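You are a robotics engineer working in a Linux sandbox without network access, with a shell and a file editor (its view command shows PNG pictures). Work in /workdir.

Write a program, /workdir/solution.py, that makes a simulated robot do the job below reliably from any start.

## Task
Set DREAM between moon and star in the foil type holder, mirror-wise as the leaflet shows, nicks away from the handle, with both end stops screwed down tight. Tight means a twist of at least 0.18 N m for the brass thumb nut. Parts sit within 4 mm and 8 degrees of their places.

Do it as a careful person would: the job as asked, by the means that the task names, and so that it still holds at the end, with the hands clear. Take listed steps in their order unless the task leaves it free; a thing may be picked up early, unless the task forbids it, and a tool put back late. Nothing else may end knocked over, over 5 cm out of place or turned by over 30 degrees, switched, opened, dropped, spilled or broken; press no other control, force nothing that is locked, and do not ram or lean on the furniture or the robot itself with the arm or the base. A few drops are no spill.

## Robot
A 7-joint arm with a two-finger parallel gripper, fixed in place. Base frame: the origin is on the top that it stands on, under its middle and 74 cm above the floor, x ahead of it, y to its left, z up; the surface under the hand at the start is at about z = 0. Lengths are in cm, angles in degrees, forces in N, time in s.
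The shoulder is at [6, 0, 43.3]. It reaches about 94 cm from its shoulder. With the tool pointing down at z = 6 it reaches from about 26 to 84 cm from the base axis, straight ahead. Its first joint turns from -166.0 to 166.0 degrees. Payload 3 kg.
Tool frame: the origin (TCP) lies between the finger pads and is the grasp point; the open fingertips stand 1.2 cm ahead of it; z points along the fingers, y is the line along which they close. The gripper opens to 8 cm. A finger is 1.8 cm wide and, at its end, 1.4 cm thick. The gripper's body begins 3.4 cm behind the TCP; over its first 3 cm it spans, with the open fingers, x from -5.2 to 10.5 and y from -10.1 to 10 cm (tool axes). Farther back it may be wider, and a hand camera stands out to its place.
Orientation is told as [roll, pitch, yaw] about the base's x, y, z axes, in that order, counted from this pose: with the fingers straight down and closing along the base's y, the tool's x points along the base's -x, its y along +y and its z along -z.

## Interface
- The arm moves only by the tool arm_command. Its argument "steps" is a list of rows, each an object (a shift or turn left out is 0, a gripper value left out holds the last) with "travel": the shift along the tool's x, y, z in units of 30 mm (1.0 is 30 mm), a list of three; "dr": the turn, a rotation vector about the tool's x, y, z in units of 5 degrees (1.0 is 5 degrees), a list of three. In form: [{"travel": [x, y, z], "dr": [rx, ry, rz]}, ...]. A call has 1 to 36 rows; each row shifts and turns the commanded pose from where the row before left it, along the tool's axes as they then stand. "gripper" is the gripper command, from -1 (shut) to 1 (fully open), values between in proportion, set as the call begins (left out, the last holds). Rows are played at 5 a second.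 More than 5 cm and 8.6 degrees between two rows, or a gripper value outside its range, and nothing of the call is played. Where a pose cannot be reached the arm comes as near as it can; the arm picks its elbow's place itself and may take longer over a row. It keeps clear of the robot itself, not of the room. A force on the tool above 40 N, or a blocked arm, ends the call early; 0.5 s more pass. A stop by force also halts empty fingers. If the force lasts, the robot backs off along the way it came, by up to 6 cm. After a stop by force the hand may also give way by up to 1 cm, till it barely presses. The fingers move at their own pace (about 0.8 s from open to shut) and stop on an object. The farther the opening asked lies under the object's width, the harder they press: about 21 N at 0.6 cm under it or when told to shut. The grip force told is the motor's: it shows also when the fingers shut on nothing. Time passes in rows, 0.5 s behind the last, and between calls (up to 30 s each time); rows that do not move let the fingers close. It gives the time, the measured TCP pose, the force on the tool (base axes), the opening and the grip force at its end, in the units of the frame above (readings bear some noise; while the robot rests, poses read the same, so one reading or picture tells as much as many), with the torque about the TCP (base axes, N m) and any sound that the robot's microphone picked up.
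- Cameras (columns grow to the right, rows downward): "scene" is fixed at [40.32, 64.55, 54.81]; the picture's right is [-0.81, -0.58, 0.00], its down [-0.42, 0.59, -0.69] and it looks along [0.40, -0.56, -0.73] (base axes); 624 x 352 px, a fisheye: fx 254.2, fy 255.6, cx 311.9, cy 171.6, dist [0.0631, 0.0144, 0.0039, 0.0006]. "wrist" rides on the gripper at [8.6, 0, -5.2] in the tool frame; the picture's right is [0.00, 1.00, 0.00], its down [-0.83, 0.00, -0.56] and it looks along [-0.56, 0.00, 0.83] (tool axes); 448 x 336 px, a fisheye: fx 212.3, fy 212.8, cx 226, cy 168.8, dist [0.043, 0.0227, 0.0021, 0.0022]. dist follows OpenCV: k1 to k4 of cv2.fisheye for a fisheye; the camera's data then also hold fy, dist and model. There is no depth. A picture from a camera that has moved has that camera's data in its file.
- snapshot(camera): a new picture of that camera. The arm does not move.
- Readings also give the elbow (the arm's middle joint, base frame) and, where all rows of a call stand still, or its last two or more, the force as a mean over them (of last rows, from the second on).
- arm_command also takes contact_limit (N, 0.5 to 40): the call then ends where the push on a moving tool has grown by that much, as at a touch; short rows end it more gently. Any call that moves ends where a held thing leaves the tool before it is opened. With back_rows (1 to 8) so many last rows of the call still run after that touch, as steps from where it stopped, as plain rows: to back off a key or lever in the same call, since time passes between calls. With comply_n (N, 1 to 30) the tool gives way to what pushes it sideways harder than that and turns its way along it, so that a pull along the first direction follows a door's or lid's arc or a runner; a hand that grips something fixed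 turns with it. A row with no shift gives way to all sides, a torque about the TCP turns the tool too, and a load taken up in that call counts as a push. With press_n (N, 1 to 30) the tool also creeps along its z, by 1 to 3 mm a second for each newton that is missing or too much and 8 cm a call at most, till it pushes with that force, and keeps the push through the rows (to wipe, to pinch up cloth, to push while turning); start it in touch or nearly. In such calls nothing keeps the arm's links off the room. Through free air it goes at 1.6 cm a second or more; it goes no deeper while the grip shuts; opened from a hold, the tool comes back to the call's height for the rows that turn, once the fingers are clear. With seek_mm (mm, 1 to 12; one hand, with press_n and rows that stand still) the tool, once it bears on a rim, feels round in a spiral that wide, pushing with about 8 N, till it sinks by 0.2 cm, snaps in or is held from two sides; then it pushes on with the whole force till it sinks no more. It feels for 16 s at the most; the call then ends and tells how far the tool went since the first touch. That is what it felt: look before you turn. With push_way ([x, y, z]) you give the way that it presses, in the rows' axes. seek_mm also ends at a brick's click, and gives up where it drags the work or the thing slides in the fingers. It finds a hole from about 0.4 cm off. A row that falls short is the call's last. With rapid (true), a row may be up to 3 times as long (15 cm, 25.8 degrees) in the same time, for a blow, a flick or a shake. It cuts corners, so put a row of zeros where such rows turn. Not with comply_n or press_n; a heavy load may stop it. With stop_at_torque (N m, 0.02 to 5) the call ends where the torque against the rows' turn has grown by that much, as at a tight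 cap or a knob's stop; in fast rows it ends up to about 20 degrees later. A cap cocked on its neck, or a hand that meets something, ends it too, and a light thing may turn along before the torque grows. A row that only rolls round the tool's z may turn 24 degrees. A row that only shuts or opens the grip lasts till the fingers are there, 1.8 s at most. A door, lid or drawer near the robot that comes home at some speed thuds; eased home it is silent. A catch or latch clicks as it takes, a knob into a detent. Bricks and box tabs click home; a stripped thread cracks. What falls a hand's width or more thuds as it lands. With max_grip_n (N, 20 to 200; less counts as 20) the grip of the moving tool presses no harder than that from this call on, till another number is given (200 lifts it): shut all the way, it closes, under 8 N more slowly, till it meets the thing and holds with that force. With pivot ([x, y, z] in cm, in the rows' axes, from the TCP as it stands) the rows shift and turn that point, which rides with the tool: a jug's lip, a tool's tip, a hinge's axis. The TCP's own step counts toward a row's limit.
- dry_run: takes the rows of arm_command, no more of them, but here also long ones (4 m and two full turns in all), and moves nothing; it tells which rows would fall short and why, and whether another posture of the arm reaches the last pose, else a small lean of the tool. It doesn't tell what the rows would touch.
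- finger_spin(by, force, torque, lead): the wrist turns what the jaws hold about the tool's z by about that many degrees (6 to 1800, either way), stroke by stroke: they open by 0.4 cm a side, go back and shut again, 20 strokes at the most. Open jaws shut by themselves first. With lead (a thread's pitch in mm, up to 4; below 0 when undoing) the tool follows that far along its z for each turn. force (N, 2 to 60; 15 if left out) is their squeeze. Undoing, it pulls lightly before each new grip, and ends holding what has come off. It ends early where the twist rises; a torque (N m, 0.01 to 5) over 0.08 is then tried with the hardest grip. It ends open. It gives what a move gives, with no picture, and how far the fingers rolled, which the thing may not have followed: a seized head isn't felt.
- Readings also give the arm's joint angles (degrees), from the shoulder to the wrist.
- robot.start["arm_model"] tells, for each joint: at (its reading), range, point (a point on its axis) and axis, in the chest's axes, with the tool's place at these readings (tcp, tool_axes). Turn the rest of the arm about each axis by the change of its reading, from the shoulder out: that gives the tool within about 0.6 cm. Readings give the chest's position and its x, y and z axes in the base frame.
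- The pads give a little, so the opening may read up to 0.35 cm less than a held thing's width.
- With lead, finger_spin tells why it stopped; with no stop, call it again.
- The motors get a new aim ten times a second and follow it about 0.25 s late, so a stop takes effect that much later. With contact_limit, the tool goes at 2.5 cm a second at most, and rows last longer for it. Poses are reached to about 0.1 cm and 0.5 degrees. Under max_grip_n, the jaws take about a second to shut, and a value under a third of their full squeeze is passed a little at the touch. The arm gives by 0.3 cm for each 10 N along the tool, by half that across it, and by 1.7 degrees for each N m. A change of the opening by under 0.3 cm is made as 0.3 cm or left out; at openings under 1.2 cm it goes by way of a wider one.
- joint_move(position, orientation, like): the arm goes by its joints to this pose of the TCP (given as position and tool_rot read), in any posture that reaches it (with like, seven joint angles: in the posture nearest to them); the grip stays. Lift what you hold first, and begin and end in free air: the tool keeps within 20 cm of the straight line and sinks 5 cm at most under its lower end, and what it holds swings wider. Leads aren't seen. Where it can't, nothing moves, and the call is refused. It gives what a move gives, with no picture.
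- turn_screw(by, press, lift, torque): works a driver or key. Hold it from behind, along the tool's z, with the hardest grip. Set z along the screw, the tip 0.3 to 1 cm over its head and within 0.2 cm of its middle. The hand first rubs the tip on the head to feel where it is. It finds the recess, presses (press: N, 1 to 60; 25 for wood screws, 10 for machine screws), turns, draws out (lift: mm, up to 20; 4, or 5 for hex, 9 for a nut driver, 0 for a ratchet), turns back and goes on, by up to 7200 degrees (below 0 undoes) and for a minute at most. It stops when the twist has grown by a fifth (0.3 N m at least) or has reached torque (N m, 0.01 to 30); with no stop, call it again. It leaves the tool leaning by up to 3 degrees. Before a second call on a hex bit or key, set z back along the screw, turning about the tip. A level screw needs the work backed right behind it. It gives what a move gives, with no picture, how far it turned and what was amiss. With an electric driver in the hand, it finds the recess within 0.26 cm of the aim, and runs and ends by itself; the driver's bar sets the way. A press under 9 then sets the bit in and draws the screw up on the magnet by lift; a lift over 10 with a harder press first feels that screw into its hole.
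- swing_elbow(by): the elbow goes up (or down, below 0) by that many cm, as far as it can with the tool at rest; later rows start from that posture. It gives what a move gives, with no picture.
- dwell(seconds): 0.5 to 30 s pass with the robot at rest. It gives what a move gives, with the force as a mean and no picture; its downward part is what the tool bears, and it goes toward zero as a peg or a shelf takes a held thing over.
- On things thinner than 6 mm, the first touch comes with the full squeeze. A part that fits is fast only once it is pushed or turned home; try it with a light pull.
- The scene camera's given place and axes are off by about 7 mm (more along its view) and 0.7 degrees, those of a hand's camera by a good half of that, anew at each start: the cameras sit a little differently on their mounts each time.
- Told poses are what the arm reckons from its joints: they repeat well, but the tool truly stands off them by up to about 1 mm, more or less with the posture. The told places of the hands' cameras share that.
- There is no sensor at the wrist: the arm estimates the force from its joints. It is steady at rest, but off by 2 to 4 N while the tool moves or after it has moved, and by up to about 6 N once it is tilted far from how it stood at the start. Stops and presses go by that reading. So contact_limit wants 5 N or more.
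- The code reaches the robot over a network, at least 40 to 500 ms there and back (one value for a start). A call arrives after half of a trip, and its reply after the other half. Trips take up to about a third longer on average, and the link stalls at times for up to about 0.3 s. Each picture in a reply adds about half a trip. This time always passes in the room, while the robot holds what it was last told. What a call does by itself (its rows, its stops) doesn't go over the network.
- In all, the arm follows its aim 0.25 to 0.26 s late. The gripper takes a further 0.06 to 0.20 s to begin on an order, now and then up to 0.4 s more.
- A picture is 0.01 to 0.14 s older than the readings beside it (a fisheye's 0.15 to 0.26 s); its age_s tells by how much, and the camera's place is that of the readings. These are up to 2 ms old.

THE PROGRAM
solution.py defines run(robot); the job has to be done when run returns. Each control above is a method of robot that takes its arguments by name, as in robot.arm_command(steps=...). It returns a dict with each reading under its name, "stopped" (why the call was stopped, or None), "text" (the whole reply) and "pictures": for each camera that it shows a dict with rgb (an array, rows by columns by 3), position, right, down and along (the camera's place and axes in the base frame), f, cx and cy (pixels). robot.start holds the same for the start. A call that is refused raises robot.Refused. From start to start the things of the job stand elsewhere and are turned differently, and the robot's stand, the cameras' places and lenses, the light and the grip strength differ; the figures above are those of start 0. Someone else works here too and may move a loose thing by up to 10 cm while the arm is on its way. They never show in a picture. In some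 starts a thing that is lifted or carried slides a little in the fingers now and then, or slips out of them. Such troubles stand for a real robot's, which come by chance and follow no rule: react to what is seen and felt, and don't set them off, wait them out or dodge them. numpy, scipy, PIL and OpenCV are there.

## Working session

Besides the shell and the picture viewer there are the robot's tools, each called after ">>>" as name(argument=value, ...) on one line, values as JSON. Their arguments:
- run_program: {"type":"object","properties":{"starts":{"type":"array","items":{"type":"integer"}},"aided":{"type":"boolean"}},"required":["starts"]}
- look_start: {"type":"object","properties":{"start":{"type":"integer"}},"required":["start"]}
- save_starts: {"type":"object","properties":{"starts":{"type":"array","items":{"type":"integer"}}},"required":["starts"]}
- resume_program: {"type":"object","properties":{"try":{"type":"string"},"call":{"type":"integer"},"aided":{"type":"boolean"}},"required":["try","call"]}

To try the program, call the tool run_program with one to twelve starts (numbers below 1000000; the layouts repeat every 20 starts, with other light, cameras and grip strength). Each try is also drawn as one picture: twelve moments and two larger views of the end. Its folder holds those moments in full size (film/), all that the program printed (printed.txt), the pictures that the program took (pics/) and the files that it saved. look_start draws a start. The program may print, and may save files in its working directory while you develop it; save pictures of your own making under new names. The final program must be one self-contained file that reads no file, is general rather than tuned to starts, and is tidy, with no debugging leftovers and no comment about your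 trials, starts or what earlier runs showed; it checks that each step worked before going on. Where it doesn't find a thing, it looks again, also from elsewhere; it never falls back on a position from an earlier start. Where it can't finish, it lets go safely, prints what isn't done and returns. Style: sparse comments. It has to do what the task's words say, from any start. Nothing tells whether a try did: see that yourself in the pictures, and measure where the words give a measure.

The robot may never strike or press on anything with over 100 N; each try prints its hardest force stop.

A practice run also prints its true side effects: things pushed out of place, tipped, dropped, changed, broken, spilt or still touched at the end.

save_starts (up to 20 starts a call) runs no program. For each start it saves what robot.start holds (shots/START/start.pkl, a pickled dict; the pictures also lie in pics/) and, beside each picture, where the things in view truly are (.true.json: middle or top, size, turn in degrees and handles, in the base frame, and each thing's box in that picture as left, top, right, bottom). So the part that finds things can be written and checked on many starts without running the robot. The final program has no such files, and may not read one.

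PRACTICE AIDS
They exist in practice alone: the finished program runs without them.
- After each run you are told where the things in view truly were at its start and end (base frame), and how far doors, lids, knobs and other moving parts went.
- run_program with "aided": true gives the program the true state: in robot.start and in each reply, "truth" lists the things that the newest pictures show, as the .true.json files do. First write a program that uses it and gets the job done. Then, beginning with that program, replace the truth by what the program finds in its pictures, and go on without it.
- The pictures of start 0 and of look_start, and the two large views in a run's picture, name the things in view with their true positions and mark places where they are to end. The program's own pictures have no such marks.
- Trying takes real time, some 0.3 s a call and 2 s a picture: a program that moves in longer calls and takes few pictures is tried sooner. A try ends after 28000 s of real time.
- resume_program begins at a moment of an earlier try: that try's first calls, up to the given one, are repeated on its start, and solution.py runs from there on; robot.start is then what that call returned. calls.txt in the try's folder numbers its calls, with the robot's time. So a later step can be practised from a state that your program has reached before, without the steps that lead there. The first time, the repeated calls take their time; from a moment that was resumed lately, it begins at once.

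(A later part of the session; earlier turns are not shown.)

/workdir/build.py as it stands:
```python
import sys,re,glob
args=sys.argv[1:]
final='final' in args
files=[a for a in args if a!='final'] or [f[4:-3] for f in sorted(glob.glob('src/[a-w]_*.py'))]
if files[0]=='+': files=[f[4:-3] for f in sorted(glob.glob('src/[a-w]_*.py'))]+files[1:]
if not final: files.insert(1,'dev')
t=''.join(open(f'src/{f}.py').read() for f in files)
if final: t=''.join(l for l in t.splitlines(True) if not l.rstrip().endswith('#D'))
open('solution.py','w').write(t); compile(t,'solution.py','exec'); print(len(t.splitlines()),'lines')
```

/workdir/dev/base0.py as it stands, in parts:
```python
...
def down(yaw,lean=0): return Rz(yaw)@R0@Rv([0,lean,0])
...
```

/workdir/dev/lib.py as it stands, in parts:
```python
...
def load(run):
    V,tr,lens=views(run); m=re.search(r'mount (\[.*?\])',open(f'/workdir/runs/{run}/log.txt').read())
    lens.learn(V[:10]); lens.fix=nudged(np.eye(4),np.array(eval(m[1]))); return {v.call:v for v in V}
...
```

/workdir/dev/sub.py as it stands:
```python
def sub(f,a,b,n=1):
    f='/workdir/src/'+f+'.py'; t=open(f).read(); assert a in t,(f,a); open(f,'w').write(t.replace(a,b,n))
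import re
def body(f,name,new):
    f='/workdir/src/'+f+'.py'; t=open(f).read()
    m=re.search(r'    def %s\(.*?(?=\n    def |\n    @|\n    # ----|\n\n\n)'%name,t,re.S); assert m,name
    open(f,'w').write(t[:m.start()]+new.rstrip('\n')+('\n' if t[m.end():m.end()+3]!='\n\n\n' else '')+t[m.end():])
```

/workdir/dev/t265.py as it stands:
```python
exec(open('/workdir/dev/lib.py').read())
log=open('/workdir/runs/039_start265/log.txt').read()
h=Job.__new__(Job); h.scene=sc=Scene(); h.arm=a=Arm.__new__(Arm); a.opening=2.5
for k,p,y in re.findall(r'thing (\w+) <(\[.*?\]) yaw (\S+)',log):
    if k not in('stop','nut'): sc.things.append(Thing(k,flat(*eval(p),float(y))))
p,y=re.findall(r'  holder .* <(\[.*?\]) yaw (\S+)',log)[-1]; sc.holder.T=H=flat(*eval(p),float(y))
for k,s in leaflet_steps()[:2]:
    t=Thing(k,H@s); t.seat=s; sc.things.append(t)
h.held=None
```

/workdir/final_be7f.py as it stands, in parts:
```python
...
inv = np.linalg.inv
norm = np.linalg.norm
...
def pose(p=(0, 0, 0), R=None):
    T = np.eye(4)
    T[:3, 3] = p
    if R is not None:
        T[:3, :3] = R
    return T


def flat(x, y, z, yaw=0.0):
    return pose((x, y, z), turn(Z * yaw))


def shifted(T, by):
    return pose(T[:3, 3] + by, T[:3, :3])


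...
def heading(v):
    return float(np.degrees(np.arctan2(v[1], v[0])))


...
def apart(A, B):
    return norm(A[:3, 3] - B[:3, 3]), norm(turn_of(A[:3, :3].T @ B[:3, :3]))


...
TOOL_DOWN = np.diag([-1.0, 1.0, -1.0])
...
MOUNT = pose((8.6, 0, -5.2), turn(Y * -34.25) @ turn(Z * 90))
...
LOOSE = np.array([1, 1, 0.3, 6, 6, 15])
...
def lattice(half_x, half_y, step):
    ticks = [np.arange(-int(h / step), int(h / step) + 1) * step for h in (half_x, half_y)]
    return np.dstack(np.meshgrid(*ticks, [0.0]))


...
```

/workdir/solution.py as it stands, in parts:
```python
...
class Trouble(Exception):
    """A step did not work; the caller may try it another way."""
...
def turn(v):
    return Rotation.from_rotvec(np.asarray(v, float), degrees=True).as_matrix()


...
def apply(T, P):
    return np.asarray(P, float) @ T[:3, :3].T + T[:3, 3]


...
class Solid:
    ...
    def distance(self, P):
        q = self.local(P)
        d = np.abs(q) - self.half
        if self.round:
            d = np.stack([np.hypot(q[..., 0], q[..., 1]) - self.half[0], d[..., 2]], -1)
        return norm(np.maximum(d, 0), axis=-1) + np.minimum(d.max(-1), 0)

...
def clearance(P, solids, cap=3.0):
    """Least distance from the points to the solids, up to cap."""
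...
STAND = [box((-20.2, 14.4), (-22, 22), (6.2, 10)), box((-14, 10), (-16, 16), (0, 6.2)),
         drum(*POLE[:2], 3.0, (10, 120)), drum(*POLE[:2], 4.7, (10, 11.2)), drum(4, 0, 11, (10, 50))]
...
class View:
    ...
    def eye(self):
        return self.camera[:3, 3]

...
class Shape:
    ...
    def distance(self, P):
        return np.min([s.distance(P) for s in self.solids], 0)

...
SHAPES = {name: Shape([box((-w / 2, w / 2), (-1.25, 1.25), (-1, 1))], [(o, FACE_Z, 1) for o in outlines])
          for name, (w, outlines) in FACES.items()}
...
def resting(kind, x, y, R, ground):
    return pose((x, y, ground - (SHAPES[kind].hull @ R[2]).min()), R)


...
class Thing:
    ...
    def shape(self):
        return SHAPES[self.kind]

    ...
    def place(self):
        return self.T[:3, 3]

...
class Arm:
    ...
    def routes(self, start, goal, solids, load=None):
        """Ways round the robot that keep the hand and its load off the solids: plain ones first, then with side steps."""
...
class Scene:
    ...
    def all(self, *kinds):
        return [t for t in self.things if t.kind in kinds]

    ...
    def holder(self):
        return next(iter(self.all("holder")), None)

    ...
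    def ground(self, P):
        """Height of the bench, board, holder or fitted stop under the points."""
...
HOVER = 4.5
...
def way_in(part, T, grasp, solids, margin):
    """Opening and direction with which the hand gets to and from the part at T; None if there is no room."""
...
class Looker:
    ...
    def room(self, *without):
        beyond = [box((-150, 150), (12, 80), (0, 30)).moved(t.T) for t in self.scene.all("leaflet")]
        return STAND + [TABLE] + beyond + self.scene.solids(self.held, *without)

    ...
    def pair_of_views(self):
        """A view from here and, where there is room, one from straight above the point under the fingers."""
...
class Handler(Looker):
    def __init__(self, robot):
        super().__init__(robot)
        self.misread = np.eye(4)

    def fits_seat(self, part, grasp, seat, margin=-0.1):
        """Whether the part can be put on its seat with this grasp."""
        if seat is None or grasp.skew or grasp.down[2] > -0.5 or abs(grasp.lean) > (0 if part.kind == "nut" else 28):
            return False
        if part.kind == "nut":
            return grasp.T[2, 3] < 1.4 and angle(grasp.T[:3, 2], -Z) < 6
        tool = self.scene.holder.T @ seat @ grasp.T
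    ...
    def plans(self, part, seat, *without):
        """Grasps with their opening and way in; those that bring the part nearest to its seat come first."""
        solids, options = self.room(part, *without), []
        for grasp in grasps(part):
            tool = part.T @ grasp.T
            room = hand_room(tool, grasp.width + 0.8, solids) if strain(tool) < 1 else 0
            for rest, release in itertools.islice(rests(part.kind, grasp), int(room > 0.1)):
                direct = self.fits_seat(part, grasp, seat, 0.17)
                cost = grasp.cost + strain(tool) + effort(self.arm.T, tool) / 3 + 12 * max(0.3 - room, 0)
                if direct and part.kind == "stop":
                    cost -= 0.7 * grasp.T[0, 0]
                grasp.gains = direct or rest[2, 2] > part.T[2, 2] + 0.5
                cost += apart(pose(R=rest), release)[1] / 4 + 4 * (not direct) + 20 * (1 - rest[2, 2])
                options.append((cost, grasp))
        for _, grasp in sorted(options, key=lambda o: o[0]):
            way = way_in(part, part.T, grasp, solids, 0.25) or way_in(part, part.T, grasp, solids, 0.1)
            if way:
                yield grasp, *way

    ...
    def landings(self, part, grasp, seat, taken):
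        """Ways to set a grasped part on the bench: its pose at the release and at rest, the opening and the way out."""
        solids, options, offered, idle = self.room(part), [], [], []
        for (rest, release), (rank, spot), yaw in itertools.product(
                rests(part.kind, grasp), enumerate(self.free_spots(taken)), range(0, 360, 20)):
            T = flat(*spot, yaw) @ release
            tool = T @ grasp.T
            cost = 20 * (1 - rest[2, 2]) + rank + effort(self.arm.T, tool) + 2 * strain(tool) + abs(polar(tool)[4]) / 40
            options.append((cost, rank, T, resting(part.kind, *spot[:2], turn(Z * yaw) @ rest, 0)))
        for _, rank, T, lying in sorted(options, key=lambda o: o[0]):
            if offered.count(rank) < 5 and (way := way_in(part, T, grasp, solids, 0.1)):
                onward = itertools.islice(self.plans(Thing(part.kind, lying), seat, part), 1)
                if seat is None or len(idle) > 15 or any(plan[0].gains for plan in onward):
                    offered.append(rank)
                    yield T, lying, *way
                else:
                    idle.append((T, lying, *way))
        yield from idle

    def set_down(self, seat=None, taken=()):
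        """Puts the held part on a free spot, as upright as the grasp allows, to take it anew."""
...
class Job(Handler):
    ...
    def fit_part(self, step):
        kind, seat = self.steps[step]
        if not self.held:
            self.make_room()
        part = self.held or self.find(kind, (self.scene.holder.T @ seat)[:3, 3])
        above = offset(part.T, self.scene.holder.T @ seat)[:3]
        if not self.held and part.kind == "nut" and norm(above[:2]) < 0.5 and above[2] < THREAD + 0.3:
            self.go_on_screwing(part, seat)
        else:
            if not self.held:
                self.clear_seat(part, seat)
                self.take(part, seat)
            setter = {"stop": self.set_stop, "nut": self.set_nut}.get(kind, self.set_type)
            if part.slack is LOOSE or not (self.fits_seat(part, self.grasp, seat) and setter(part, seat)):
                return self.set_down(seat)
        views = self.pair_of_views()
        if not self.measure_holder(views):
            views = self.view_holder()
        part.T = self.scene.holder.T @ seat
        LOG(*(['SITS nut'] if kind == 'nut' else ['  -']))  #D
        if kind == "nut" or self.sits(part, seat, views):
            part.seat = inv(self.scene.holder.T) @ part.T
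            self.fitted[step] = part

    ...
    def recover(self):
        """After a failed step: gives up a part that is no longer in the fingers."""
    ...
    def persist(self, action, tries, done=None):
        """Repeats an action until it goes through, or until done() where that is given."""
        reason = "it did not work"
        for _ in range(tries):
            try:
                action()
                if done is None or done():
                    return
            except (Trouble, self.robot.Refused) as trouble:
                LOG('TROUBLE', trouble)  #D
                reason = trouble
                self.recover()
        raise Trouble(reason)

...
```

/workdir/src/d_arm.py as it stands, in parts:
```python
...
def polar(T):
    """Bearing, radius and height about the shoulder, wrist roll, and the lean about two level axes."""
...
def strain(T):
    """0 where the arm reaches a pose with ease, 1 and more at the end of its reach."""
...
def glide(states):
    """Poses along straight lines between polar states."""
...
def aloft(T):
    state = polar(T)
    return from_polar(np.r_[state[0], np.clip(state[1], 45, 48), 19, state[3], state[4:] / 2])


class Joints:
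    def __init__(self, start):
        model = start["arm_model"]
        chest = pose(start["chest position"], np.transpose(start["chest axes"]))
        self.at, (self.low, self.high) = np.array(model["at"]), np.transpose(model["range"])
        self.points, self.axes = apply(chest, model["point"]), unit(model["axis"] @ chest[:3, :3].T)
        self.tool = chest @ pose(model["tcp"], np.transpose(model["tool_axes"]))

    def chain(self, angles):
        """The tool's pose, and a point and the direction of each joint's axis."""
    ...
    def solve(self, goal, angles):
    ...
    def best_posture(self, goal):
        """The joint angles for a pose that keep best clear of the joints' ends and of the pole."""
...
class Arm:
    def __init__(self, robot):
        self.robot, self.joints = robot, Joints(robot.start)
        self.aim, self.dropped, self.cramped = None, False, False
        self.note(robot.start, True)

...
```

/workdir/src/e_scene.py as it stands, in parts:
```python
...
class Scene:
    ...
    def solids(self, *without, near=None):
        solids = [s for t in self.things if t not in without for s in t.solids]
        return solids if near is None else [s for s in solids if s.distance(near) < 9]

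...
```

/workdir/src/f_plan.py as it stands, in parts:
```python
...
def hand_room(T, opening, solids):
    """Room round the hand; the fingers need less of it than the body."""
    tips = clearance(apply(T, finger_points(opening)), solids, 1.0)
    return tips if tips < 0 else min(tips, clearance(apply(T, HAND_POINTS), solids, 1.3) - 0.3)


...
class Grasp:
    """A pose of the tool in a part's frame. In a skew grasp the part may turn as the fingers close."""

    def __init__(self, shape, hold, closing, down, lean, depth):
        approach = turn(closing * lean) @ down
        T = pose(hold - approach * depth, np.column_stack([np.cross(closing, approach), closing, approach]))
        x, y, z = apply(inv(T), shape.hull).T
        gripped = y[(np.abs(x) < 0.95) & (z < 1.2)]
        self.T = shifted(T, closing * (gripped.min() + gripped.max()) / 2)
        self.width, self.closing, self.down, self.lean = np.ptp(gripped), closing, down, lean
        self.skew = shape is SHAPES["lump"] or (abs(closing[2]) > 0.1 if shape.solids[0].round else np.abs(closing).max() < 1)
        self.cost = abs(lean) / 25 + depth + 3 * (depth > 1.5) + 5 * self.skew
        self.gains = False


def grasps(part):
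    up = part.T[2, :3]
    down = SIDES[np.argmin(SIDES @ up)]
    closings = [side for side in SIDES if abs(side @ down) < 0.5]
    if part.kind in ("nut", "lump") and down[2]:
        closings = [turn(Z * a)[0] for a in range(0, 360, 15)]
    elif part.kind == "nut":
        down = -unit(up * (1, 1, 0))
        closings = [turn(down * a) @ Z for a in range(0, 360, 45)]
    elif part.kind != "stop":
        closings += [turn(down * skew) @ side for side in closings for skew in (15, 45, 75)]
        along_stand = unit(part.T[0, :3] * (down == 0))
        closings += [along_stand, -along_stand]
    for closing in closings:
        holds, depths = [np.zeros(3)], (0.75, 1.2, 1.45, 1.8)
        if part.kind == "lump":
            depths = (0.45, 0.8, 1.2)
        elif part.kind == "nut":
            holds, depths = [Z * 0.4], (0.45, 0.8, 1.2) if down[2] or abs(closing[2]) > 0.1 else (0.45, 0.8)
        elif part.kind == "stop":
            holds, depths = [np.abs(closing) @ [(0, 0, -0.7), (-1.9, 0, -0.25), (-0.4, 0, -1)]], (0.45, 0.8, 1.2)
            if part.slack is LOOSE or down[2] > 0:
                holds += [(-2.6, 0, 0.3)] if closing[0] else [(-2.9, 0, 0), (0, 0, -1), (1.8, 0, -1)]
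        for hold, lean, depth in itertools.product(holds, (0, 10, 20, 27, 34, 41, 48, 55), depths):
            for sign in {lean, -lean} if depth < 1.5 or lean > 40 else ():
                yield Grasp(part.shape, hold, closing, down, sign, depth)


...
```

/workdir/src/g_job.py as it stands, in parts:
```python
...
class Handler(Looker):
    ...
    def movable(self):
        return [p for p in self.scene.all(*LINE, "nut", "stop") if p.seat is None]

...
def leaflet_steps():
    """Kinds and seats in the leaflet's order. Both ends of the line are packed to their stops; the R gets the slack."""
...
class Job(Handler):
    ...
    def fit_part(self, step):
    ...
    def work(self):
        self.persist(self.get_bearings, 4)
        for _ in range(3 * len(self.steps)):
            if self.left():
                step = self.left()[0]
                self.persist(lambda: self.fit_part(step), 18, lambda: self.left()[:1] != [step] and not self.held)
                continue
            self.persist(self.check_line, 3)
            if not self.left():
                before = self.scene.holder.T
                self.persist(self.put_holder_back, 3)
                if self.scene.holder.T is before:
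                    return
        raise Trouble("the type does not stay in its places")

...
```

>>> resume_program(try="038_start265", call=313)

```text
start 265: the program ran to its end; ended at 510 s after 2 calls; force stops 0; side effects: none; picture: runs/040_start265/film.png
truly, at the start (base frame, cm): foil type holder middle [-1.4, 33.9, 1.7], turned 45.0 degrees; star ornament middle [23.2, 39.1, 1.2], turned -83.0 degrees; brass letter m middle [-29.1, 9.4, 2.4], turned -128.0 degrees; brass letter a middle [20.6, 45.7, 2.4], turned 41.0 degrees; brass letter e middle [-24.5, 14.7, 2.4], turned 55.0 degrees; brass letter r middle [-26.4, 2.4, 2.4], turned 43.0 degrees; brass letter d middle [22.9, 58.0, 2.4], turned -37.0 degrees; black end stop middle [-37.0, 11.2, 2.5], turned 179.0 degrees; black end stop middle [11.6, 57.3, 2.5], turned 47.0 degrees; brass thumb nut middle [-35.4, 24.0, 1.3], turned -130.0 degrees; brass thumb nut middle [2.7, 64.6, 1.0], turned -14.0 degrees; brass letter p middle [25.4, 50.8, 2.4], turned 44.0 degrees; brass letter l middle [18.1, 52.9, 2.4], turned -130.0 degrees; second type board middle [20.0, 56.0, 0.6], turned 47.0 degrees
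truly, at the end (base frame, cm): foil type holder middle [-1.1, 39.6, 1.7], turned 13.0 degrees; star ornament middle [23.2, 39.1, 1.2], turned -83.0 degrees; brass letter m middle [-29.1, 9.4, 2.4], turned -128.0 degrees; brass letter a middle [20.6, 45.7, 2.4], turned 41.0 degrees; brass letter d middle [22.9, 58.0, 2.4], turned -37.0 degrees; black end stop middle [23.4, 21.2, 1.3], turned 127.0 degrees; black end stop middle [10.5, 38.4, 2.3], turned 13.0 degrees; brass thumb nut middle [-35.4, 24.0, 1.3], turned -130.0 degrees; brass thumb nut middle [2.7, 64.6, 1.0], turned -14.0 degrees; foil type leaflet middle [-21.0, 53.6, 13.3], turned 45.0 degrees; first type board middle [-27.4, 12.6, 0.6], turned 49.0 degrees; brass letter l middle [18.1, 52.9, 2.4], turned -130.0 degrees; second type board middle [20.0, 56.0, 0.6], turned 47.0 degrees; brass letter p middle [25.4, 50.8, 2.4], turned 44.0 degrees
```

```bash
cd /workdir && cut -c1-200 runs/040_start265/log.txt; cd dev; python3 - <<'EOF'
exec(open('t265.py').read())
import json,pickle
J=Joints(pickle.load(open('/workdir/shots/5/start.pkl','rb')))
def tool(n):
    c=json.load(open(f'/workdir/runs/038_start265/pics/{n:03d}_wrist.json'))
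    return pose(c['position'],np.column_stack([c[k] for k in('right','down','along')]))@inv(MOUNT)
for n in (210,234,326,330,333,359,430,501,505,530): print(n,polar(tool(n)).round(),end='; ')
seat=leaflet_steps()[1][1]; print()
for yaw in (0,180):
    T=flat(-0.2,35.8,0,13)@seat@flat(-1.9,0,.2,yaw)@pose(R=TOOL_DOWN)
    q=J.best_posture(T); print(polar(T).round(),round(strain(T),2),q.round(),apart(J.chain(q)[0],T))
    for U in [shifted(T,Z*3.8)]+glide([polar(shifted(T,Z*3.8)),polar(aloft(T))]): q=J.solve(U,q)
    print('  aloft',q.round())
EOF
grep -h "take stop" ../runs/03[12]_start{225,165,185}/log.txt 2>/dev/null | cut -c1-110
```

```text
0|1 [47.5,32.4,0.3,151.5,3.4,-3.7,64.2] [47.07,38.28,5.97,66.77,-0.08,0.18]
2|1   mv 17 [-9.0,34.0,9.0] [0.01,-0.01,-0.06] [0.3, -0.1, 12.0] F [1.64,-0.57,2.5] w 0.00
2|1 travel [113.81,37.16,9.0,101.81,0.0,-0.0] True
2|1 [112.2,25.7,-1.2,155.8,-12.6,-1.7,111.7]
210 [-195.   42.    3.  -15.    0.   -0.]; 234 [108.  46.   1. 110.   0.   0.]; 326 [ 49.  39.   1. -79.   0.   0.]; 330 [114.  37.   6. 101.   0.   0.]; 333 [103.  36.   7.  90.   0.   0.]; 359 [47. 38.  1. 67. -0. -0.]; 430 [49. 34.  1. 49.  0.  0.]; 501 [54. 34.  1. 53.  0.  0.]; 505 [114.  37.   6. 101.   0.   0.]; 530 [111.  48.   1. -10.  -0.   0.]; 
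[114.  37.   2. -79.   0.  -0.] 0 [107.  41.  -6. 140. -81.  -4. -10.] (np.float64(0.007574158419587887), np.float64(0.010425598556148797))
  aloft [ 67.  17.  42. 146. -29.  24. -58.]
[114.  37.   2. 101.   0.  -0.] 0.64 [113.  41.  11. 144.  60.  -8.  49.] (np.float64(0.0012297929650767203), np.float64(0.0012121534656301812))
  aloft [157.  16. -39. 146.  26.  24.  83.]
88|41 take stop <[11.64,57.2,2.44] yaw 47.0 up [-0.01,0.0,1.0]> close [-0.0,-1.0,-0.0] lean 0 [-1.9,0.0,0.55] 
108|43 take stop <[-6.63,43.57,1.3] yaw 79.8 up [0.0,-0.0,1.0]> close [-0.0,-1.0,-0.0] lean 0 [-1.9,0.0,0.2] 3
162|49 take stop <[-36.95,11.33,2.53] yaw 179.5 up [0.01,-0.0,1.0]> close [0.0,1.0,0.0] lean 0 [-1.9,0.0,0.2] 
184|52 take stop <[-6.76,43.48,1.3] yaw 179.6 up [0.0,-0.0,1.0]> close [-0.0,-1.0,-0.0] lean 0 [-1.9,0.0,0.2] 
85|35 take stop <[11.63,57.17,2.45] yaw 46.9 up [-0.0,-0.0,1.0]> close [-0.0,-1.0,-0.0] lean 0 [-1.9,0.0,0.55]
105|37 take stop <[-6.0,43.8,1.3] yaw 80.0 up [0.0,-0.0,1.0]> close [-0.0,-1.0,-0.0] lean 0 [-1.9,0.0,0.2] 3.9
177|46 take stop <[-36.95,11.32,2.52] yaw 179.6 up [0.01,-0.0,1.0]> close [0.0,1.0,0.0] lean 0 [-1.9,0.0,0.2] 
199|48 take stop <[-6.16,43.76,1.3] yaw 179.4 up [0.0,-0.0,1.0]> close [-0.0,-1.0,-0.0] lean 0 [-1.9,0.0,0.2] 
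105|39 take stop <[11.67,57.24,2.5] yaw 47.2 up [-0.0,-0.0,1.0]> close [-0.0,-1.0,-0.0] lean 0 [-1.9,0.0,0.2] 
161|44 take stop <[-36.88,11.32,2.56] yaw 179.5 up [0.01,0.0,1.0]> close [0.0,1.0,0.0] lean 0 [-1.9,0.0,0.2] 3
182|46 take stop <[14.66,31.77,1.3] yaw -159.6 up [0.0,0.0,1.0]> close [-0.0,-1.0,-0.0] lean 0 [-1.9,0.0,0.2] 
105|38 take stop <[11.51,57.25,2.5] yaw 47.2 up [0.0,-0.0,1.0]> close [-0.0,-1.0,-0.0] lean 0 [-1.9,0.0,0.2] 3
157|43 take stop <[-36.99,11.22,2.55] yaw 179.6 up [0.01,0.01,1.0]> close [0.0,1.0,0.0] lean 0 [-1.9,0.0,0.2] 
177|45 take stop <[-35.39,31.34,1.3] yaw 59.2 up [-0.0,-0.0,1.0]> close [0.0,1.0,0.0] lean 0 [-1.9,0.0,0.2] 3.
```

```bash
cd /workdir/dev && python3 - <<'EOF'
exec(open('sub.py').read())
sub('g_job','''            if offered.count(rank) < 5 and (way := way_in(part, T, grasp, solids, 0.1)):
                onward = itertools.islice(self.plans(Thing(part.kind, lying), seat, part), 1)
                if seat is None or len(idle) > 15 or any(plan[0].gains for plan in onward):
                    offered.append(rank)
                    yield T, lying, *way
''','''            if tested.count(rank) < 8 and (way := way_in(part, T, grasp, solids, 0.1)):
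                tested.append(rank)
                onward = itertools.islice(self.plans(Thing(part.kind, lying), seat, part), 1)
                if seat is None or any(plan[0].gains for plan in onward):
                    yield T, lying, *way
''')
sub('g_job','solids, options, offered, idle =','solids, options, tested, idle =')
sub('g_job','''            options.append((cost, rank, T, resting(''','''            options.append((cost + self.staleness(tool), rank, T, resting(''')
sub('g_job','''                if direct and part.kind == "stop":
                    cost -= 0.7 * grasp.T[0, 0]
''','''                if direct and part.kind != "nut":
                    seated = self.scene.holder.T @ seat @ grasp.T
                    cost += 3 * strain(seated) + self.staleness(seated) - 0.7 * grasp.T[0, 0] * (part.kind == "stop")
''')
sub('g_job','''        self.misread = np.eye(4)

    def fits_seat''','''        self.misread = np.eye(4)
        self.in_vain = []

    def staleness(self, tool):
        """A cost for tool poses like those that have lately brought the part no further."""
        return sum(1.5 for T in self.in_vain[-2:] if (np.array(apart(T, tool)) < (4, 60)).all())

    def fits_seat''')
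sub('g_job','''                return self.set_down(seat)
        views = self.pair_of_views()
''','''                self.in_vain.append(self.scene.holder.T @ seat @ self.grasp.T)
                return self.set_down(seat)
        self.in_vain, views = [], self.pair_of_views()
''')
# spots are varied by the onward test alone
sub('g_job','cost + self.staleness(tool), rank','cost, rank')
sub('g_job','''        """A cost for tool poses like those that have lately brought the part no further."""''','''        """A cost for a tool pose at a seat that is like those which have just failed there."""''')
EOF
cd .. && python3 build.py; cd dev; cat > simplan.py <<'EOF'
exec(open('/workdir/dev/lib.py').read())
import time
logs={}
for f in sorted(glob.glob('/workdir/runs/0[123]*_start*/log.txt')):
    t=open(f).read()
    if t.count(' thing ')>=17 and 'SITS stop' in t: logs[int(f.split('start')[1].split('/')[0])%20]=t
rng=np.random.default_rng(int(sys.argv[1])); t0=time.time(); res=[]
while time.time()-t0<float(sys.argv[2]):
    n=rng.choice([*logs,5,5,5,14,1,4]); log=logs[n]
    h=Job.__new__(Job); h.scene=sc=Scene(); h.arm=a=Arm.__new__(Arm); a.opening=2.5; h.held=None; h.in_vain=[]
    steps=leaflet_steps(); step=int(rng.choice([0,1,1,2,3,4,5,7,8,10])); kind,seat=steps[step]
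    gone=[k for k,_ in steps[:step+1]]
    for k,p,y in re.findall(r'thing (\w+) <(\[.*?\]) yaw (\S+)',log)[:19]:
        if k in gone: gone.remove(k)
        else: sc.things.append(Thing(k,flat(*eval(p),float(y))))
    p,y=re.findall(r'  holder .* <(\[.*?\]) yaw (\S+)',log[:log.index('SITS stop')])[-1]; sc.holder.T=H=flat(*eval(p),float(y))
    for k,s in steps[:step]:
        t=Thing(k,H@s); t.seat=s; sc.things.append(t)
    while True:
        b=sc.all('board')[rng.integers(2)]; xy=(H[:3,3]+(b.place-H[:3,3])*rng.uniform(0,1.1))[:2]+rng.normal(0,6,2)+(0,3)
        R=turn(Z*rng.uniform(0,360))@[np.eye(3),turn(X*90),turn(X*-90),turn(Y*90),turn(X*180)][rng.integers(3 if kind=='stop' else 5)]
        T=resting(kind,*xy,R,float(sc.ground(np.r_[xy,0][None])[0]))
        if clearance(apply(T,SHAPES[kind].skin)+Z*.3,h.room())>.2 and STAND[0].distance(np.r_[xy,8][None])[0]>1.5: break
    part=Thing(kind,T); sc.things.append(part); a.T=a.aim=flat(*H[:2,3],9,polar(H@pose(R=TOOL_DOWN))[0])@pose(R=TOOL_DOWN)
    story=[]; out='loop'
    def go(G,load=None):
        ok=next(a.routes(a.T,G,h.room(),load),None) is not None
        if ok: a.T=G
        return ok
    for i in range(6):
        h.held=None; story.append('(%.0f,%.0f|%.0f)'%(*part.place[:2],part.T[2,2]))
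        pl=next((p for p in itertools.islice(h.plans(part,seat),14) if go(shifted(part.T@p[0].T,p[2]*HOVER))),None)
        if not pl: out='nograsp'; break
        g=pl[0]; h.held=part; story.append(g.lean); load=apply(inv(g.T),part.shape.skin)
        if h.fits_seat(part,g,seat) and (kind=='nut' or go(shifted(H@seat@g.T,Z*3.8),load)): out='ok'; break
        l=next((l for l in itertools.islice(h.landings(part,g,seat,()),20) if go(shifted(l[0]@g.T,l[3]*HOVER),load)),None)
        if not l: out='noland'; break
        part.T=l[1]
    res.append((out,i))
    if out!='ok' or i>3: print(n,step,kind,out,*story,flush=True)
import collections; print(sorted(collections.Counter(res).items()),len(logs))
EOF
(OMP_NUM_THREADS=1 python3 simplan.py 0 420 > /tmp/l0 2>&1 & OMP_NUM_THREADS=1 python3 simplan.py 1 420 > /tmp/l1 2>&1; wait); tail -n 14 /tmp/l0 /tmp/l1 | cut -c1-170
```

```text
2257 lines
==> /tmp/l0 <==
3 1 stop nograsp (28,39|1)
14 0 stop nograsp (2,24|0)
5 1 stop nograsp (-26,10|0)
[(('nograsp', 0), 3), (('ok', 0), 23), (('ok', 1), 37), (('ok', 2), 56), (('ok', 3), 6)] 20

==> /tmp/l1 <==
6 1 stop nograsp (-7,24|0)
7 1 stop nograsp (77,50|0)
[(('nograsp', 0), 2), (('ok', 0), 21), (('ok', 1), 47), (('ok', 2), 60), (('ok', 3), 1)] 20
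```

```bash
cd /workdir/dev && sed -i 's/^    part=Thing(kind,T); sc.things.append(part);/    if len(sys.argv)>3 and kind!=sys.argv[3]: continue\n&/' simplan.py && python3 - <<'EOF'
exec(open('sub.py').read())
sub('f_plan','''            if part.slack is LOOSE or down[2] > 0:
                holds += [(-2.6, 0, 0.3)] if closing[0] else [(-2.9, 0, 0), (0, 0, -1), (1.8, 0, -1)]
''','''            holds += [(-2.6, 0, 0.3)] if closing[0] else [(-2.9, 0, 0), (0, 0, -1), (1.8, 0, -1), (2.8, 0, -1)]
''')
sub('f_plan','''            for sign in {lean, -lean} if depth < 1.5 or lean > 40 else ():
                yield Grasp(part.shape, hold, closing, down, sign, depth)''','''            makeshift = hold is not holds[0] and part.slack is not LOOSE and down[2] <= 0
            for sign in {lean, -lean} if depth < 1.5 or lean > 40 else ():
                yield Grasp(part.shape, hold, closing, down, sign, depth, makeshift)''')
sub('f_plan','def __init__(self, shape, hold, closing, down, lean, depth):','def __init__(self, shape, hold, closing, down, lean, depth, makeshift):')
sub('f_plan','''        self.skew = shape is SHAPES["lump"] or (abs(closing[2]) > 0.1 if shape.solids[0].round else np.abs(closing).max() < 1)
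''','''        aslant = abs(closing[2]) > 0.1 if shape.solids[0].round else np.abs(closing).max() < 1
        self.skew = aslant or makeshift or shape is SHAPES["lump"]
''')
EOF
cd .. && python3 build.py && cd dev && (OMP_NUM_THREADS=1 python3 simplan.py 0 400 stop > /tmp/l0 2>&1 & OMP_NUM_THREADS=1 python3 simplan.py 1 400 stop > /tmp/l1 2>&1; wait); tail -n 14 /tmp/l0 /tmp/l1 | cut -c1-170
```

```text
2258 lines
==> /tmp/l0 <==
3 1 stop nograsp (28,39|1)
14 0 stop nograsp (2,24|0)
5 1 stop nograsp (-26,10|0)
5 1 stop nograsp (-22,20|0)
[(('nograsp', 0), 4), (('ok', 0), 29), (('ok', 1), 49), (('ok', 2), 69)] 20

==> /tmp/l1 <==
6 1 stop nograsp (-7,24|0)
7 1 stop nograsp (77,50|0)
5 1 stop nograsp (4,32|0)
10 1 stop nograsp (6,26|0)
2 1 stop nograsp (4,28|0)
3 0 stop nograsp (23,46|0)
9 1 stop nograsp (16,28|0)
[(('nograsp', 0), 7), (('ok', 0), 30), (('ok', 1), 65), (('ok', 2), 55)] 20
```

```bash
cd /workdir/dev && python3 - <<'EOF'
t=open('simplan.py').read()
t=t.replace("        if not pl: out='nograsp'; break\n","""        if not pl:
            S=h.room(part); G=[g for g in grasps(part) if strain(part.T@g.T)<1]; sk=apply(part.T,part.shape.skin)
            r=np.array([hand_room(part.T@g.T,g.width+.8,S) for g in G])
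            story+=['yaw',round(heading(part.T[:3,0])),'room',int((r>.1).sum()),round(r.max(),2),'ways',len(list(itertools.islice(h.plans(part,seat),20))),[(o.kind,round(clearance(sk+Z*.3,o.solids),1).item()) for o in sc.things if o is not part and clearance(sk+Z*.3,o.solids)<3],'clear',any(next(h.plans(part,None,o),None) for o in h.movable() if o is not part and norm(o.place-part.place)<12)]
            out='nograsp'; break
        if len(sys.argv)>4: out='ok'; break
""")
open('simplan.py','w').write(t)
EOF
(OMP_NUM_THREADS=1 python3 simplan.py 0 130 stop q > /tmp/l0 2>&1 & OMP_NUM_THREADS=1 python3 simplan.py 1 130 stop q > /tmp/l1 2>&1; wait); tail -qn 14 /tmp/l0 /tmp/l1 | cut -c1-170
```

```text
3 1 stop nograsp (28,39|1) yaw 69 room 4 0.15 ways 0 [('holder', 0.2)] clear False
14 0 stop nograsp (2,24|0) yaw -59 room 0 -0.01 ways 0 [('board', 0.3)] clear False
5 1 stop nograsp (-26,10|0) yaw -124 room 0 -0.01 ways 0 [('board', 0.3), ('R', 2.3), ('E', 1.0), ('M', 1.8), ('moon', 2.2)] clear True
5 1 stop nograsp (-22,20|0) yaw 21 room 0 0.06 ways 0 [('board', 0.3), ('E', 1.2)] clear True
5 1 stop nograsp (-9,25|0) yaw 134 room 0 -0.46 ways 0 [] clear False
1 1 stop nograsp (7,25|1) yaw 130 room 0 -0.0 ways 0 [('holder', 2.2)] clear False
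[(('nograsp', 0), 6), (('ok', 0), 223)] 20
6 1 stop nograsp (-7,24|0) yaw -130 room 0 -0.04 ways 0 [('board', 0.3), ('E', 2.2), ('M', 1.0), ('R', 2.3), ('moon', 0.7)] clear False
Traceback (most recent call last):
  File "/workdir/dev/simplan.py", line 37, in <module>
    story+=['yaw',round(heading(part.T[:3,0])),'room',int((r>.1).sum()),round(r.max(),2),'ways',len(list(itertools.islice(h.plans(part,seat),20))),[(o.kind,round(clearanc
                                                                              ~~~~~^^
ValueError: zero-size array to reduction operation maximum which has no identity
```

```bash
cd /workdir/dev && python3 - <<'EOF'
exec(open('sub.py').read())
sub('f_plan','''            holds += [(-2.6, 0, 0.3)] if closing[0] else [(-2.9, 0, 0), (0, 0, -1), (1.8, 0, -1), (2.8, 0, -1)]
''','''            if part.slack is LOOSE or down[2] > 0:
                holds += [(-2.6, 0, 0.3)] if closing[0] else [(-2.9, 0, 0), (0, 0, -1), (1.8, 0, -1)]
''')
sub('f_plan','''            makeshift = hold is not holds[0] and part.slack is not LOOSE and down[2] <= 0
''','')
sub('f_plan','sign, depth, makeshift)','sign, depth)')
sub('f_plan','lean, depth, makeshift):','lean, depth):')
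sub('f_plan','aslant or makeshift or','aslant or')
sub('g_job','self.fit_part(step), 18,','self.fit_part(step), 24,')
EOF
cd .. && python3 build.py
```

```text
2258 lines
```

>>> run_program(starts=[265,285,305,241])

```text
start 265: the program ran to its end; ended at 5080 s after 3351 calls; force stops 0; side effects: type moon on the floor; picture: runs/041_start265/film.png
truly, at the start (base frame, cm): foil type holder middle [-1.4, 33.9, 1.7], turned 45.0 degrees; star ornament middle [23.2, 39.1, 1.2], turned -83.0 degrees; brass letter m middle [-29.1, 9.4, 2.4], turned -128.0 degrees; brass letter a middle [20.6, 45.7, 2.4], turned 41.0 degrees; brass letter e middle [-24.5, 14.7, 2.4], turned 55.0 degrees; brass letter r middle [-26.4, 2.4, 2.4], turned 43.0 degrees; brass letter d middle [22.9, 58.0, 2.4], turned -37.0 degrees; black end stop middle [-37.0, 11.2, 2.5], turned 179.0 degrees; black end stop middle [11.6, 57.3, 2.5], turned 47.0 degrees; brass thumb nut middle [-35.4, 24.0, 1.3], turned -130.0 degrees; brass thumb nut middle [2.7, 64.6, 1.0], turned -14.0 degrees; brass letter p middle [25.4, 50.8, 2.4], turned 44.0 degrees; brass letter l middle [18.1, 52.9, 2.4], turned -130.0 degrees; second type board middle [20.0, 56.0, 0.6], turned 47.0 degrees
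truly, at the end (base frame, cm): foil type holder middle [-1.0, 39.9, 1.7], turned 13.0 degrees; star ornament middle [-6.6, 34.6, 3.6], turned 13.0 degrees; brass letter m middle [-4.1, 35.2, 3.6], turned 13.0 degrees; brass letter a middle [-1.7, 35.7, 3.6], turned 12.0 degrees; brass letter e middle [0.5, 36.2, 3.6], turned 12.0 degrees; brass letter r middle [-26.4, 2.4, 2.4], turned 43.0 degrees; brass letter d middle [22.9, 58.0, 2.4], turned -37.0 degrees; black end stop middle [-10.9, 33.7, 2.3], turned -168.0 degrees; black end stop middle [10.6, 38.5, 2.3], turned 12.0 degrees; brass thumb nut middle [12.3, 38.8, 2.7], turned 116.0 degrees; brass thumb nut middle [-12.6, 33.3, 2.7], turned 68.0 degrees; brass letter p middle [25.4, 50.8, 2.4], turned 44.0 degrees; brass letter l middle [18.1, 52.9, 2.4], turned -130.0 degrees; second type board middle [20.0, 56.0, 0.6], turned 47.0 degrees
Looking again: the nut slipped out of the fingers.
Looking again: the M slipped out of the fingers.
Looking again: the E slipped out of the fingers.
Looking again: the moon slipped out of the fingers.
Not done: moon, D, R (the moon is not to be found).

start 285: the program ran to its end; ended at 1574 s after 940 calls; force stops 0; side effects: none; picture: runs/041_start285/film.png
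truly, at the start (base frame, cm): foil type holder middle [-1.4, 33.9, 1.7], turned 45.0 degrees; star ornament middle [23.2, 39.1, 1.2], turned -83.0 degrees; brass letter m middle [-29.1, 9.4, 2.4], turned -128.0 degrees; brass letter a middle [20.6, 45.7, 2.4], turned 41.0 degrees; brass letter e middle [-24.5, 14.7, 2.4], turned 55.0 degrees; brass letter d middle [22.9, 58.0, 2.4], turned -37.0 degrees; black end stop middle [-37.0, 11.2, 2.5], turned 179.0 degrees; black end stop middle [11.6, 57.3, 2.5], turned 47.0 degrees; brass thumb nut middle [-35.4, 24.0, 1.3], turned -130.0 degrees; brass thumb nut middle [2.7, 64.6, 1.0], turned -14.0 degrees; brass letter p middle [25.4, 50.8, 2.4], turned 44.0 degrees; brass letter l middle [18.1, 52.9, 2.4], turned -130.0 degrees; second type board middle [20.0, 56.0, 0.6], turned 47.0 degrees
truly, at the end (base frame, cm): foil type holder middle [-1.4, 34.2, 1.7], turned 43.0 degrees; star ornament middle [-3.7, 26.9, 3.6], turned 43.0 degrees; brass letter m middle [-1.8, 28.6, 3.6], turned 43.0 degrees; brass letter a middle [0.0, 30.3, 3.6], turned 43.0 degrees; brass letter e middle [1.7, 31.8, 3.6], turned 43.0 degrees; brass letter r middle [3.2, 33.2, 3.6], turned 43.0 degrees; brass letter d middle [4.7, 34.7, 3.6], turned 43.0 degrees; moon ornament middle [6.2, 36.1, 3.6], turned 43.0 degrees; black end stop middle [-6.9, 23.9, 2.3], turned -137.0 degrees; black end stop middle [9.2, 38.9, 2.3], turned 43.0 degrees; brass thumb nut middle [-8.2, 22.7, 2.7], turned 153.0 degrees; brass thumb nut middle [10.6, 40.0, 2.7], turned -42.0 degrees; brass letter l middle [18.1, 52.9, 2.4], turned -130.0 degrees; foil type leaflet middle [-21.0, 53.6, 13.3], turned 45.0 degrees; brass letter p middle [25.4,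 50.8, 2.4], turned 44.0 degrees; second type board middle [20.0, 56.0, 0.6], turned 47.0 degrees
Looking again: the nut slipped out of the fingers.

start 305: the program ran to its end; ended at 1507 s after 913 calls; force stops 0; side effects: none; picture: runs/041_start305/film.png
truly, at the start (base frame, cm): foil type holder middle [-1.4, 33.9, 1.7], turned 45.0 degrees; star ornament middle [23.2, 39.1, 1.2], turned -83.0 degrees; brass letter m middle [-29.1, 9.4, 2.4], turned -128.0 degrees; brass letter a middle [20.6, 45.7, 2.4], turned 41.0 degrees; brass letter e middle [-24.5, 14.7, 2.4], turned 55.0 degrees; brass letter r middle [-26.4, 2.4, 2.4], turned 43.0 degrees; brass letter d middle [22.9, 58.0, 2.4], turned -37.0 degrees; moon ornament middle [-21.8, 7.6, 2.4], turned 136.0 degrees; black end stop middle [-37.0, 11.2, 2.5], turned 179.0 degrees; black end stop middle [11.6, 57.3, 2.5], turned 47.0 degrees; brass thumb nut middle [-35.4, 24.0, 1.3], turned -130.0 degrees; brass thumb nut middle [2.7, 64.6, 1.0], turned -14.0 degrees; foil type leaflet middle [-21.0, 53.6, 13.3], turned 45.0 degrees; dollar coin middle [-53.8, 50.9, 18.1], turned -45.0 degrees; banded goose print bed socks middle [-50.2, 65.8, 19.8], turned -45.0 degrees; first type board middle [-27.4, 12.6, 0.6], turned 49.0 degrees
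truly, at the end (base frame, cm): foil type holder middle [-1.2, 34.2, 1.7], turned 41.0 degrees; star ornament middle [-3.6, 27.0, 3.6], turned 41.0 degrees; brass letter m middle [-1.7, 28.6, 3.6], turned 41.0 degrees; brass letter a middle [0.2, 30.2, 3.6], turned 41.0 degrees; brass letter e middle [1.8, 31.6, 3.6], turned 41.0 degrees; brass letter r middle [3.3, 32.9, 3.6], turned 41.0 degrees; brass letter d middle [5.0, 34.4, 3.6], turned 41.0 degrees; moon ornament middle [6.5, 35.8, 3.6], turned 41.0 degrees; black end stop middle [-6.9, 24.0, 2.3], turned -139.0 degrees; black end stop middle [9.7, 38.5, 2.3], turned 41.0 degrees; brass thumb nut middle [-8.2, 22.9, 2.7], turned 132.0 degrees; brass thumb nut middle [11.0, 39.7, 2.7], turned -36.0 degrees; brass letter l middle [18.1, 52.9, 2.4], turned -130.0 degrees; brass letter p middle [25.4, 50.8, 2.4], turned 44.0 degrees; foil type leaflet middle [-21.0, 53.6, 13.3], turned 45.0 degrees; second type board middle [20.0, 56.0, 0.6], turned 47.0 degrees

start 241: the program ran to its end; ended at 1596 s after 871 calls; force stops 2, the hardest at 48 N; side effects: none; picture: runs/041_start241/film.png
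truly, at the start (base frame, cm): foil type holder middle [18.0, 30.0, 1.7], turned 0.0 degrees; star ornament middle [61.1, 22.9, 1.2], turned 46.0 degrees; brass letter m middle [-15.6, 30.3, 2.4], turned -162.0 degrees; brass letter a middle [41.0, 26.3, 2.4], turned -19.0 degrees; brass letter e middle [-8.9, 32.2, 2.4], turned 21.0 degrees; brass letter r middle [-17.3, 23.0, 2.4], turned 9.0 degrees; brass letter d middle [49.7, 31.3, 2.4], turned -7.0 degrees; moon ornament middle [-10.5, 24.8, 2.4], turned 102.0 degrees; black end stop middle [-18.9, 37.5, 2.5], turned 15.0 degrees; black end stop middle [46.3, 40.0, 2.5], turned -13.0 degrees; brass thumb nut middle [-9.3, 47.6, 1.3], turned -164.0 degrees; brass thumb nut middle [45.3, 47.0, 1.3], turned 169.0 degrees; foil type leaflet middle [17.1, 59.0, 13.3], turned 1.0 degrees; brass letter l middle [45.9, 32.1, 2.4], turned 170.0 degrees; second type board middle [49.5, 32.1, 0.6], turned -13.0 degrees; brass letter p middle [47.8, 24.8, 2.4], turned -16.0 degrees
truly, at the end (base frame, cm): foil type holder middle [18.1, 30.4, 1.7], turned -1.0 degrees; star ornament middle [11.5, 26.6, 3.6], turned -1.0 degrees; brass letter m middle [14.1, 26.6, 3.6], turned -1.0 degrees; brass letter a middle [16.5, 26.6, 3.6], turned -1.0 degrees; brass letter e middle [18.6, 26.5, 3.6], turned -1.0 degrees; brass letter r middle [20.7, 26.5, 3.6], turned -1.0 degrees; brass letter d middle [23.0, 26.4, 3.6], turned -1.0 degrees; moon ornament middle [25.0, 26.4, 3.6], turned -1.0 degrees; black end stop middle [7.1, 26.7, 2.3], turned 180.0 degrees; black end stop middle [29.1, 26.3, 2.3], turned -1.0 degrees; brass thumb nut middle [5.3, 26.7, 2.7], turned -69.0 degrees; brass thumb nut middle [30.9, 26.3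, 2.7], turned -19.0 degrees; brass letter k middle [-3.8, 26.6, 2.4], turned 15.0 degrees; foil type leaflet middle [17.1, 59.0, 13.3], turned 1.0 degrees; brass letter l middle [45.9, 32.1, 2.4], turned 170.0 degrees; first type board middle [-12.5, 32.0, 0.6], turned 15.0 degrees
Looking again: the moon slipped out of the fingers.
```

```bash
cd /workdir; awk '/take moon/{f=1} f&&/ mv|TROUBLE|POSTURE|SOUND/{print; if(++n>9) exit}' runs/041_start265/log.txt | cut -c1-110 | tail -4; cd dev; python3 - <<'EOF'
exec(open('lib.py').read())
import json
ims=[]
for run in ('041_start265','041_start285','041_start305'):
    c=json.load(open(f'/workdir/runs/{run}/pics/000_scene.json')); im=cv2.imread(f'/workdir/runs/{run}/pics/000_scene.png')
    P=lattice(80,80,.5)[::-1]; Q=(P-c['position'])@np.column_stack([c[k] for k in('right','down','along')])
    r=np.hypot(Q[...,0],Q[...,1]); th=np.arctan2(r,Q[...,2]); d=th*(1+sum(k*th**(2*i+2) for i,k in enumerate(c['dist'])))/r
    o=cv2.remap(im,np.float32(Q[...,0]*d*c['f']+c['cx']),np.float32(Q[...,1]*d*c['fy']+c['cy']),1)
    for R in (30,42): cv2.circle(o,(172,160),2*R,(0,255,0),1)
    ims.append(o)
cv2.imwrite('/workdir/v/a.png',np.hstack(ims))
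EOF
grep -n "^STAND" -A3 ../src/*.py | cut -c1-170
```

```text
805|101   mv 4 [-24.27,7.64,7.28] [0.06,0.01,0.02] [0.2, 27.1, -179.4] F [0.2,-0.9,0.6] w 3.04
807|102 SOUND 0.0], [0.0, 0.0, 1.0]] heard: thud, thud stopped in row 36: the held thing left the tool; 
807|102   mv 36 [30.76,-29.97,6.89] [0.03,0.1,-0.11] [-0.4, 26.8, -45.8] F [-0.2,-1.9,1.7] w 0.00 stopped in r
807|102 TROUBLE the arm stopped in row 36: the held thing left the tool; the commanded pose is now the measure
../src/a_geom.py:144:STAND = [box((-20.2, 14.4), (-22, 22), (6.2, 10)), box((-14, 10), (-16, 16), (0, 6.2)),
../src/a_geom.py-145-         drum(*POLE[:2], 3.0, (10, 120)), drum(*POLE[:2], 4.7, (10, 11.2)), drum(4, 0, 11, (10, 50))]
../src/a_geom.py-146-TABLE = box((-200, 200), (-200, 200), (-5, 0))
../src/a_geom.py-147-MOUNT = pose((8.6, 0, -5.2), turn(Y * -34.25) @ turn(Z * 90))
```

View /workdir/v/a.png

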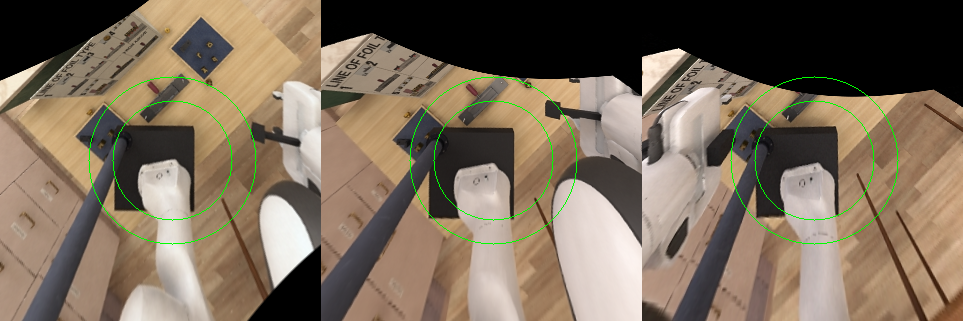

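```bash
cd /workdir/dev && python3 - <<'EOF'
exec(open('sub.py').read())
sub('g_job','''        reason = "it did not work"
        for _ in range(tries):''','''        reasons = ["it did not work"]
        for _ in range(tries):''')
sub('g_job','''                reason = trouble
                self.recover()
        raise Trouble(reason)''','''                reasons.append(str(trouble))
                self.recover()
                if sum(reason.endswith("not to be found") for reason in reasons) > 5:
                    break
        raise Trouble(reasons[-1])''')
EOF
cd .. && python3 build.py final && md5sum solution.py && cp solution.py final_4.py && grep -nE "LOG|#D|Spy|pickle|open\(|truth|__import__" solution.py; awk 'length>130' solution.py | wc -l
```

```text
2189 lines
8c7a6801aef3d39d3ee42401c577ec04  solution.py
0
```

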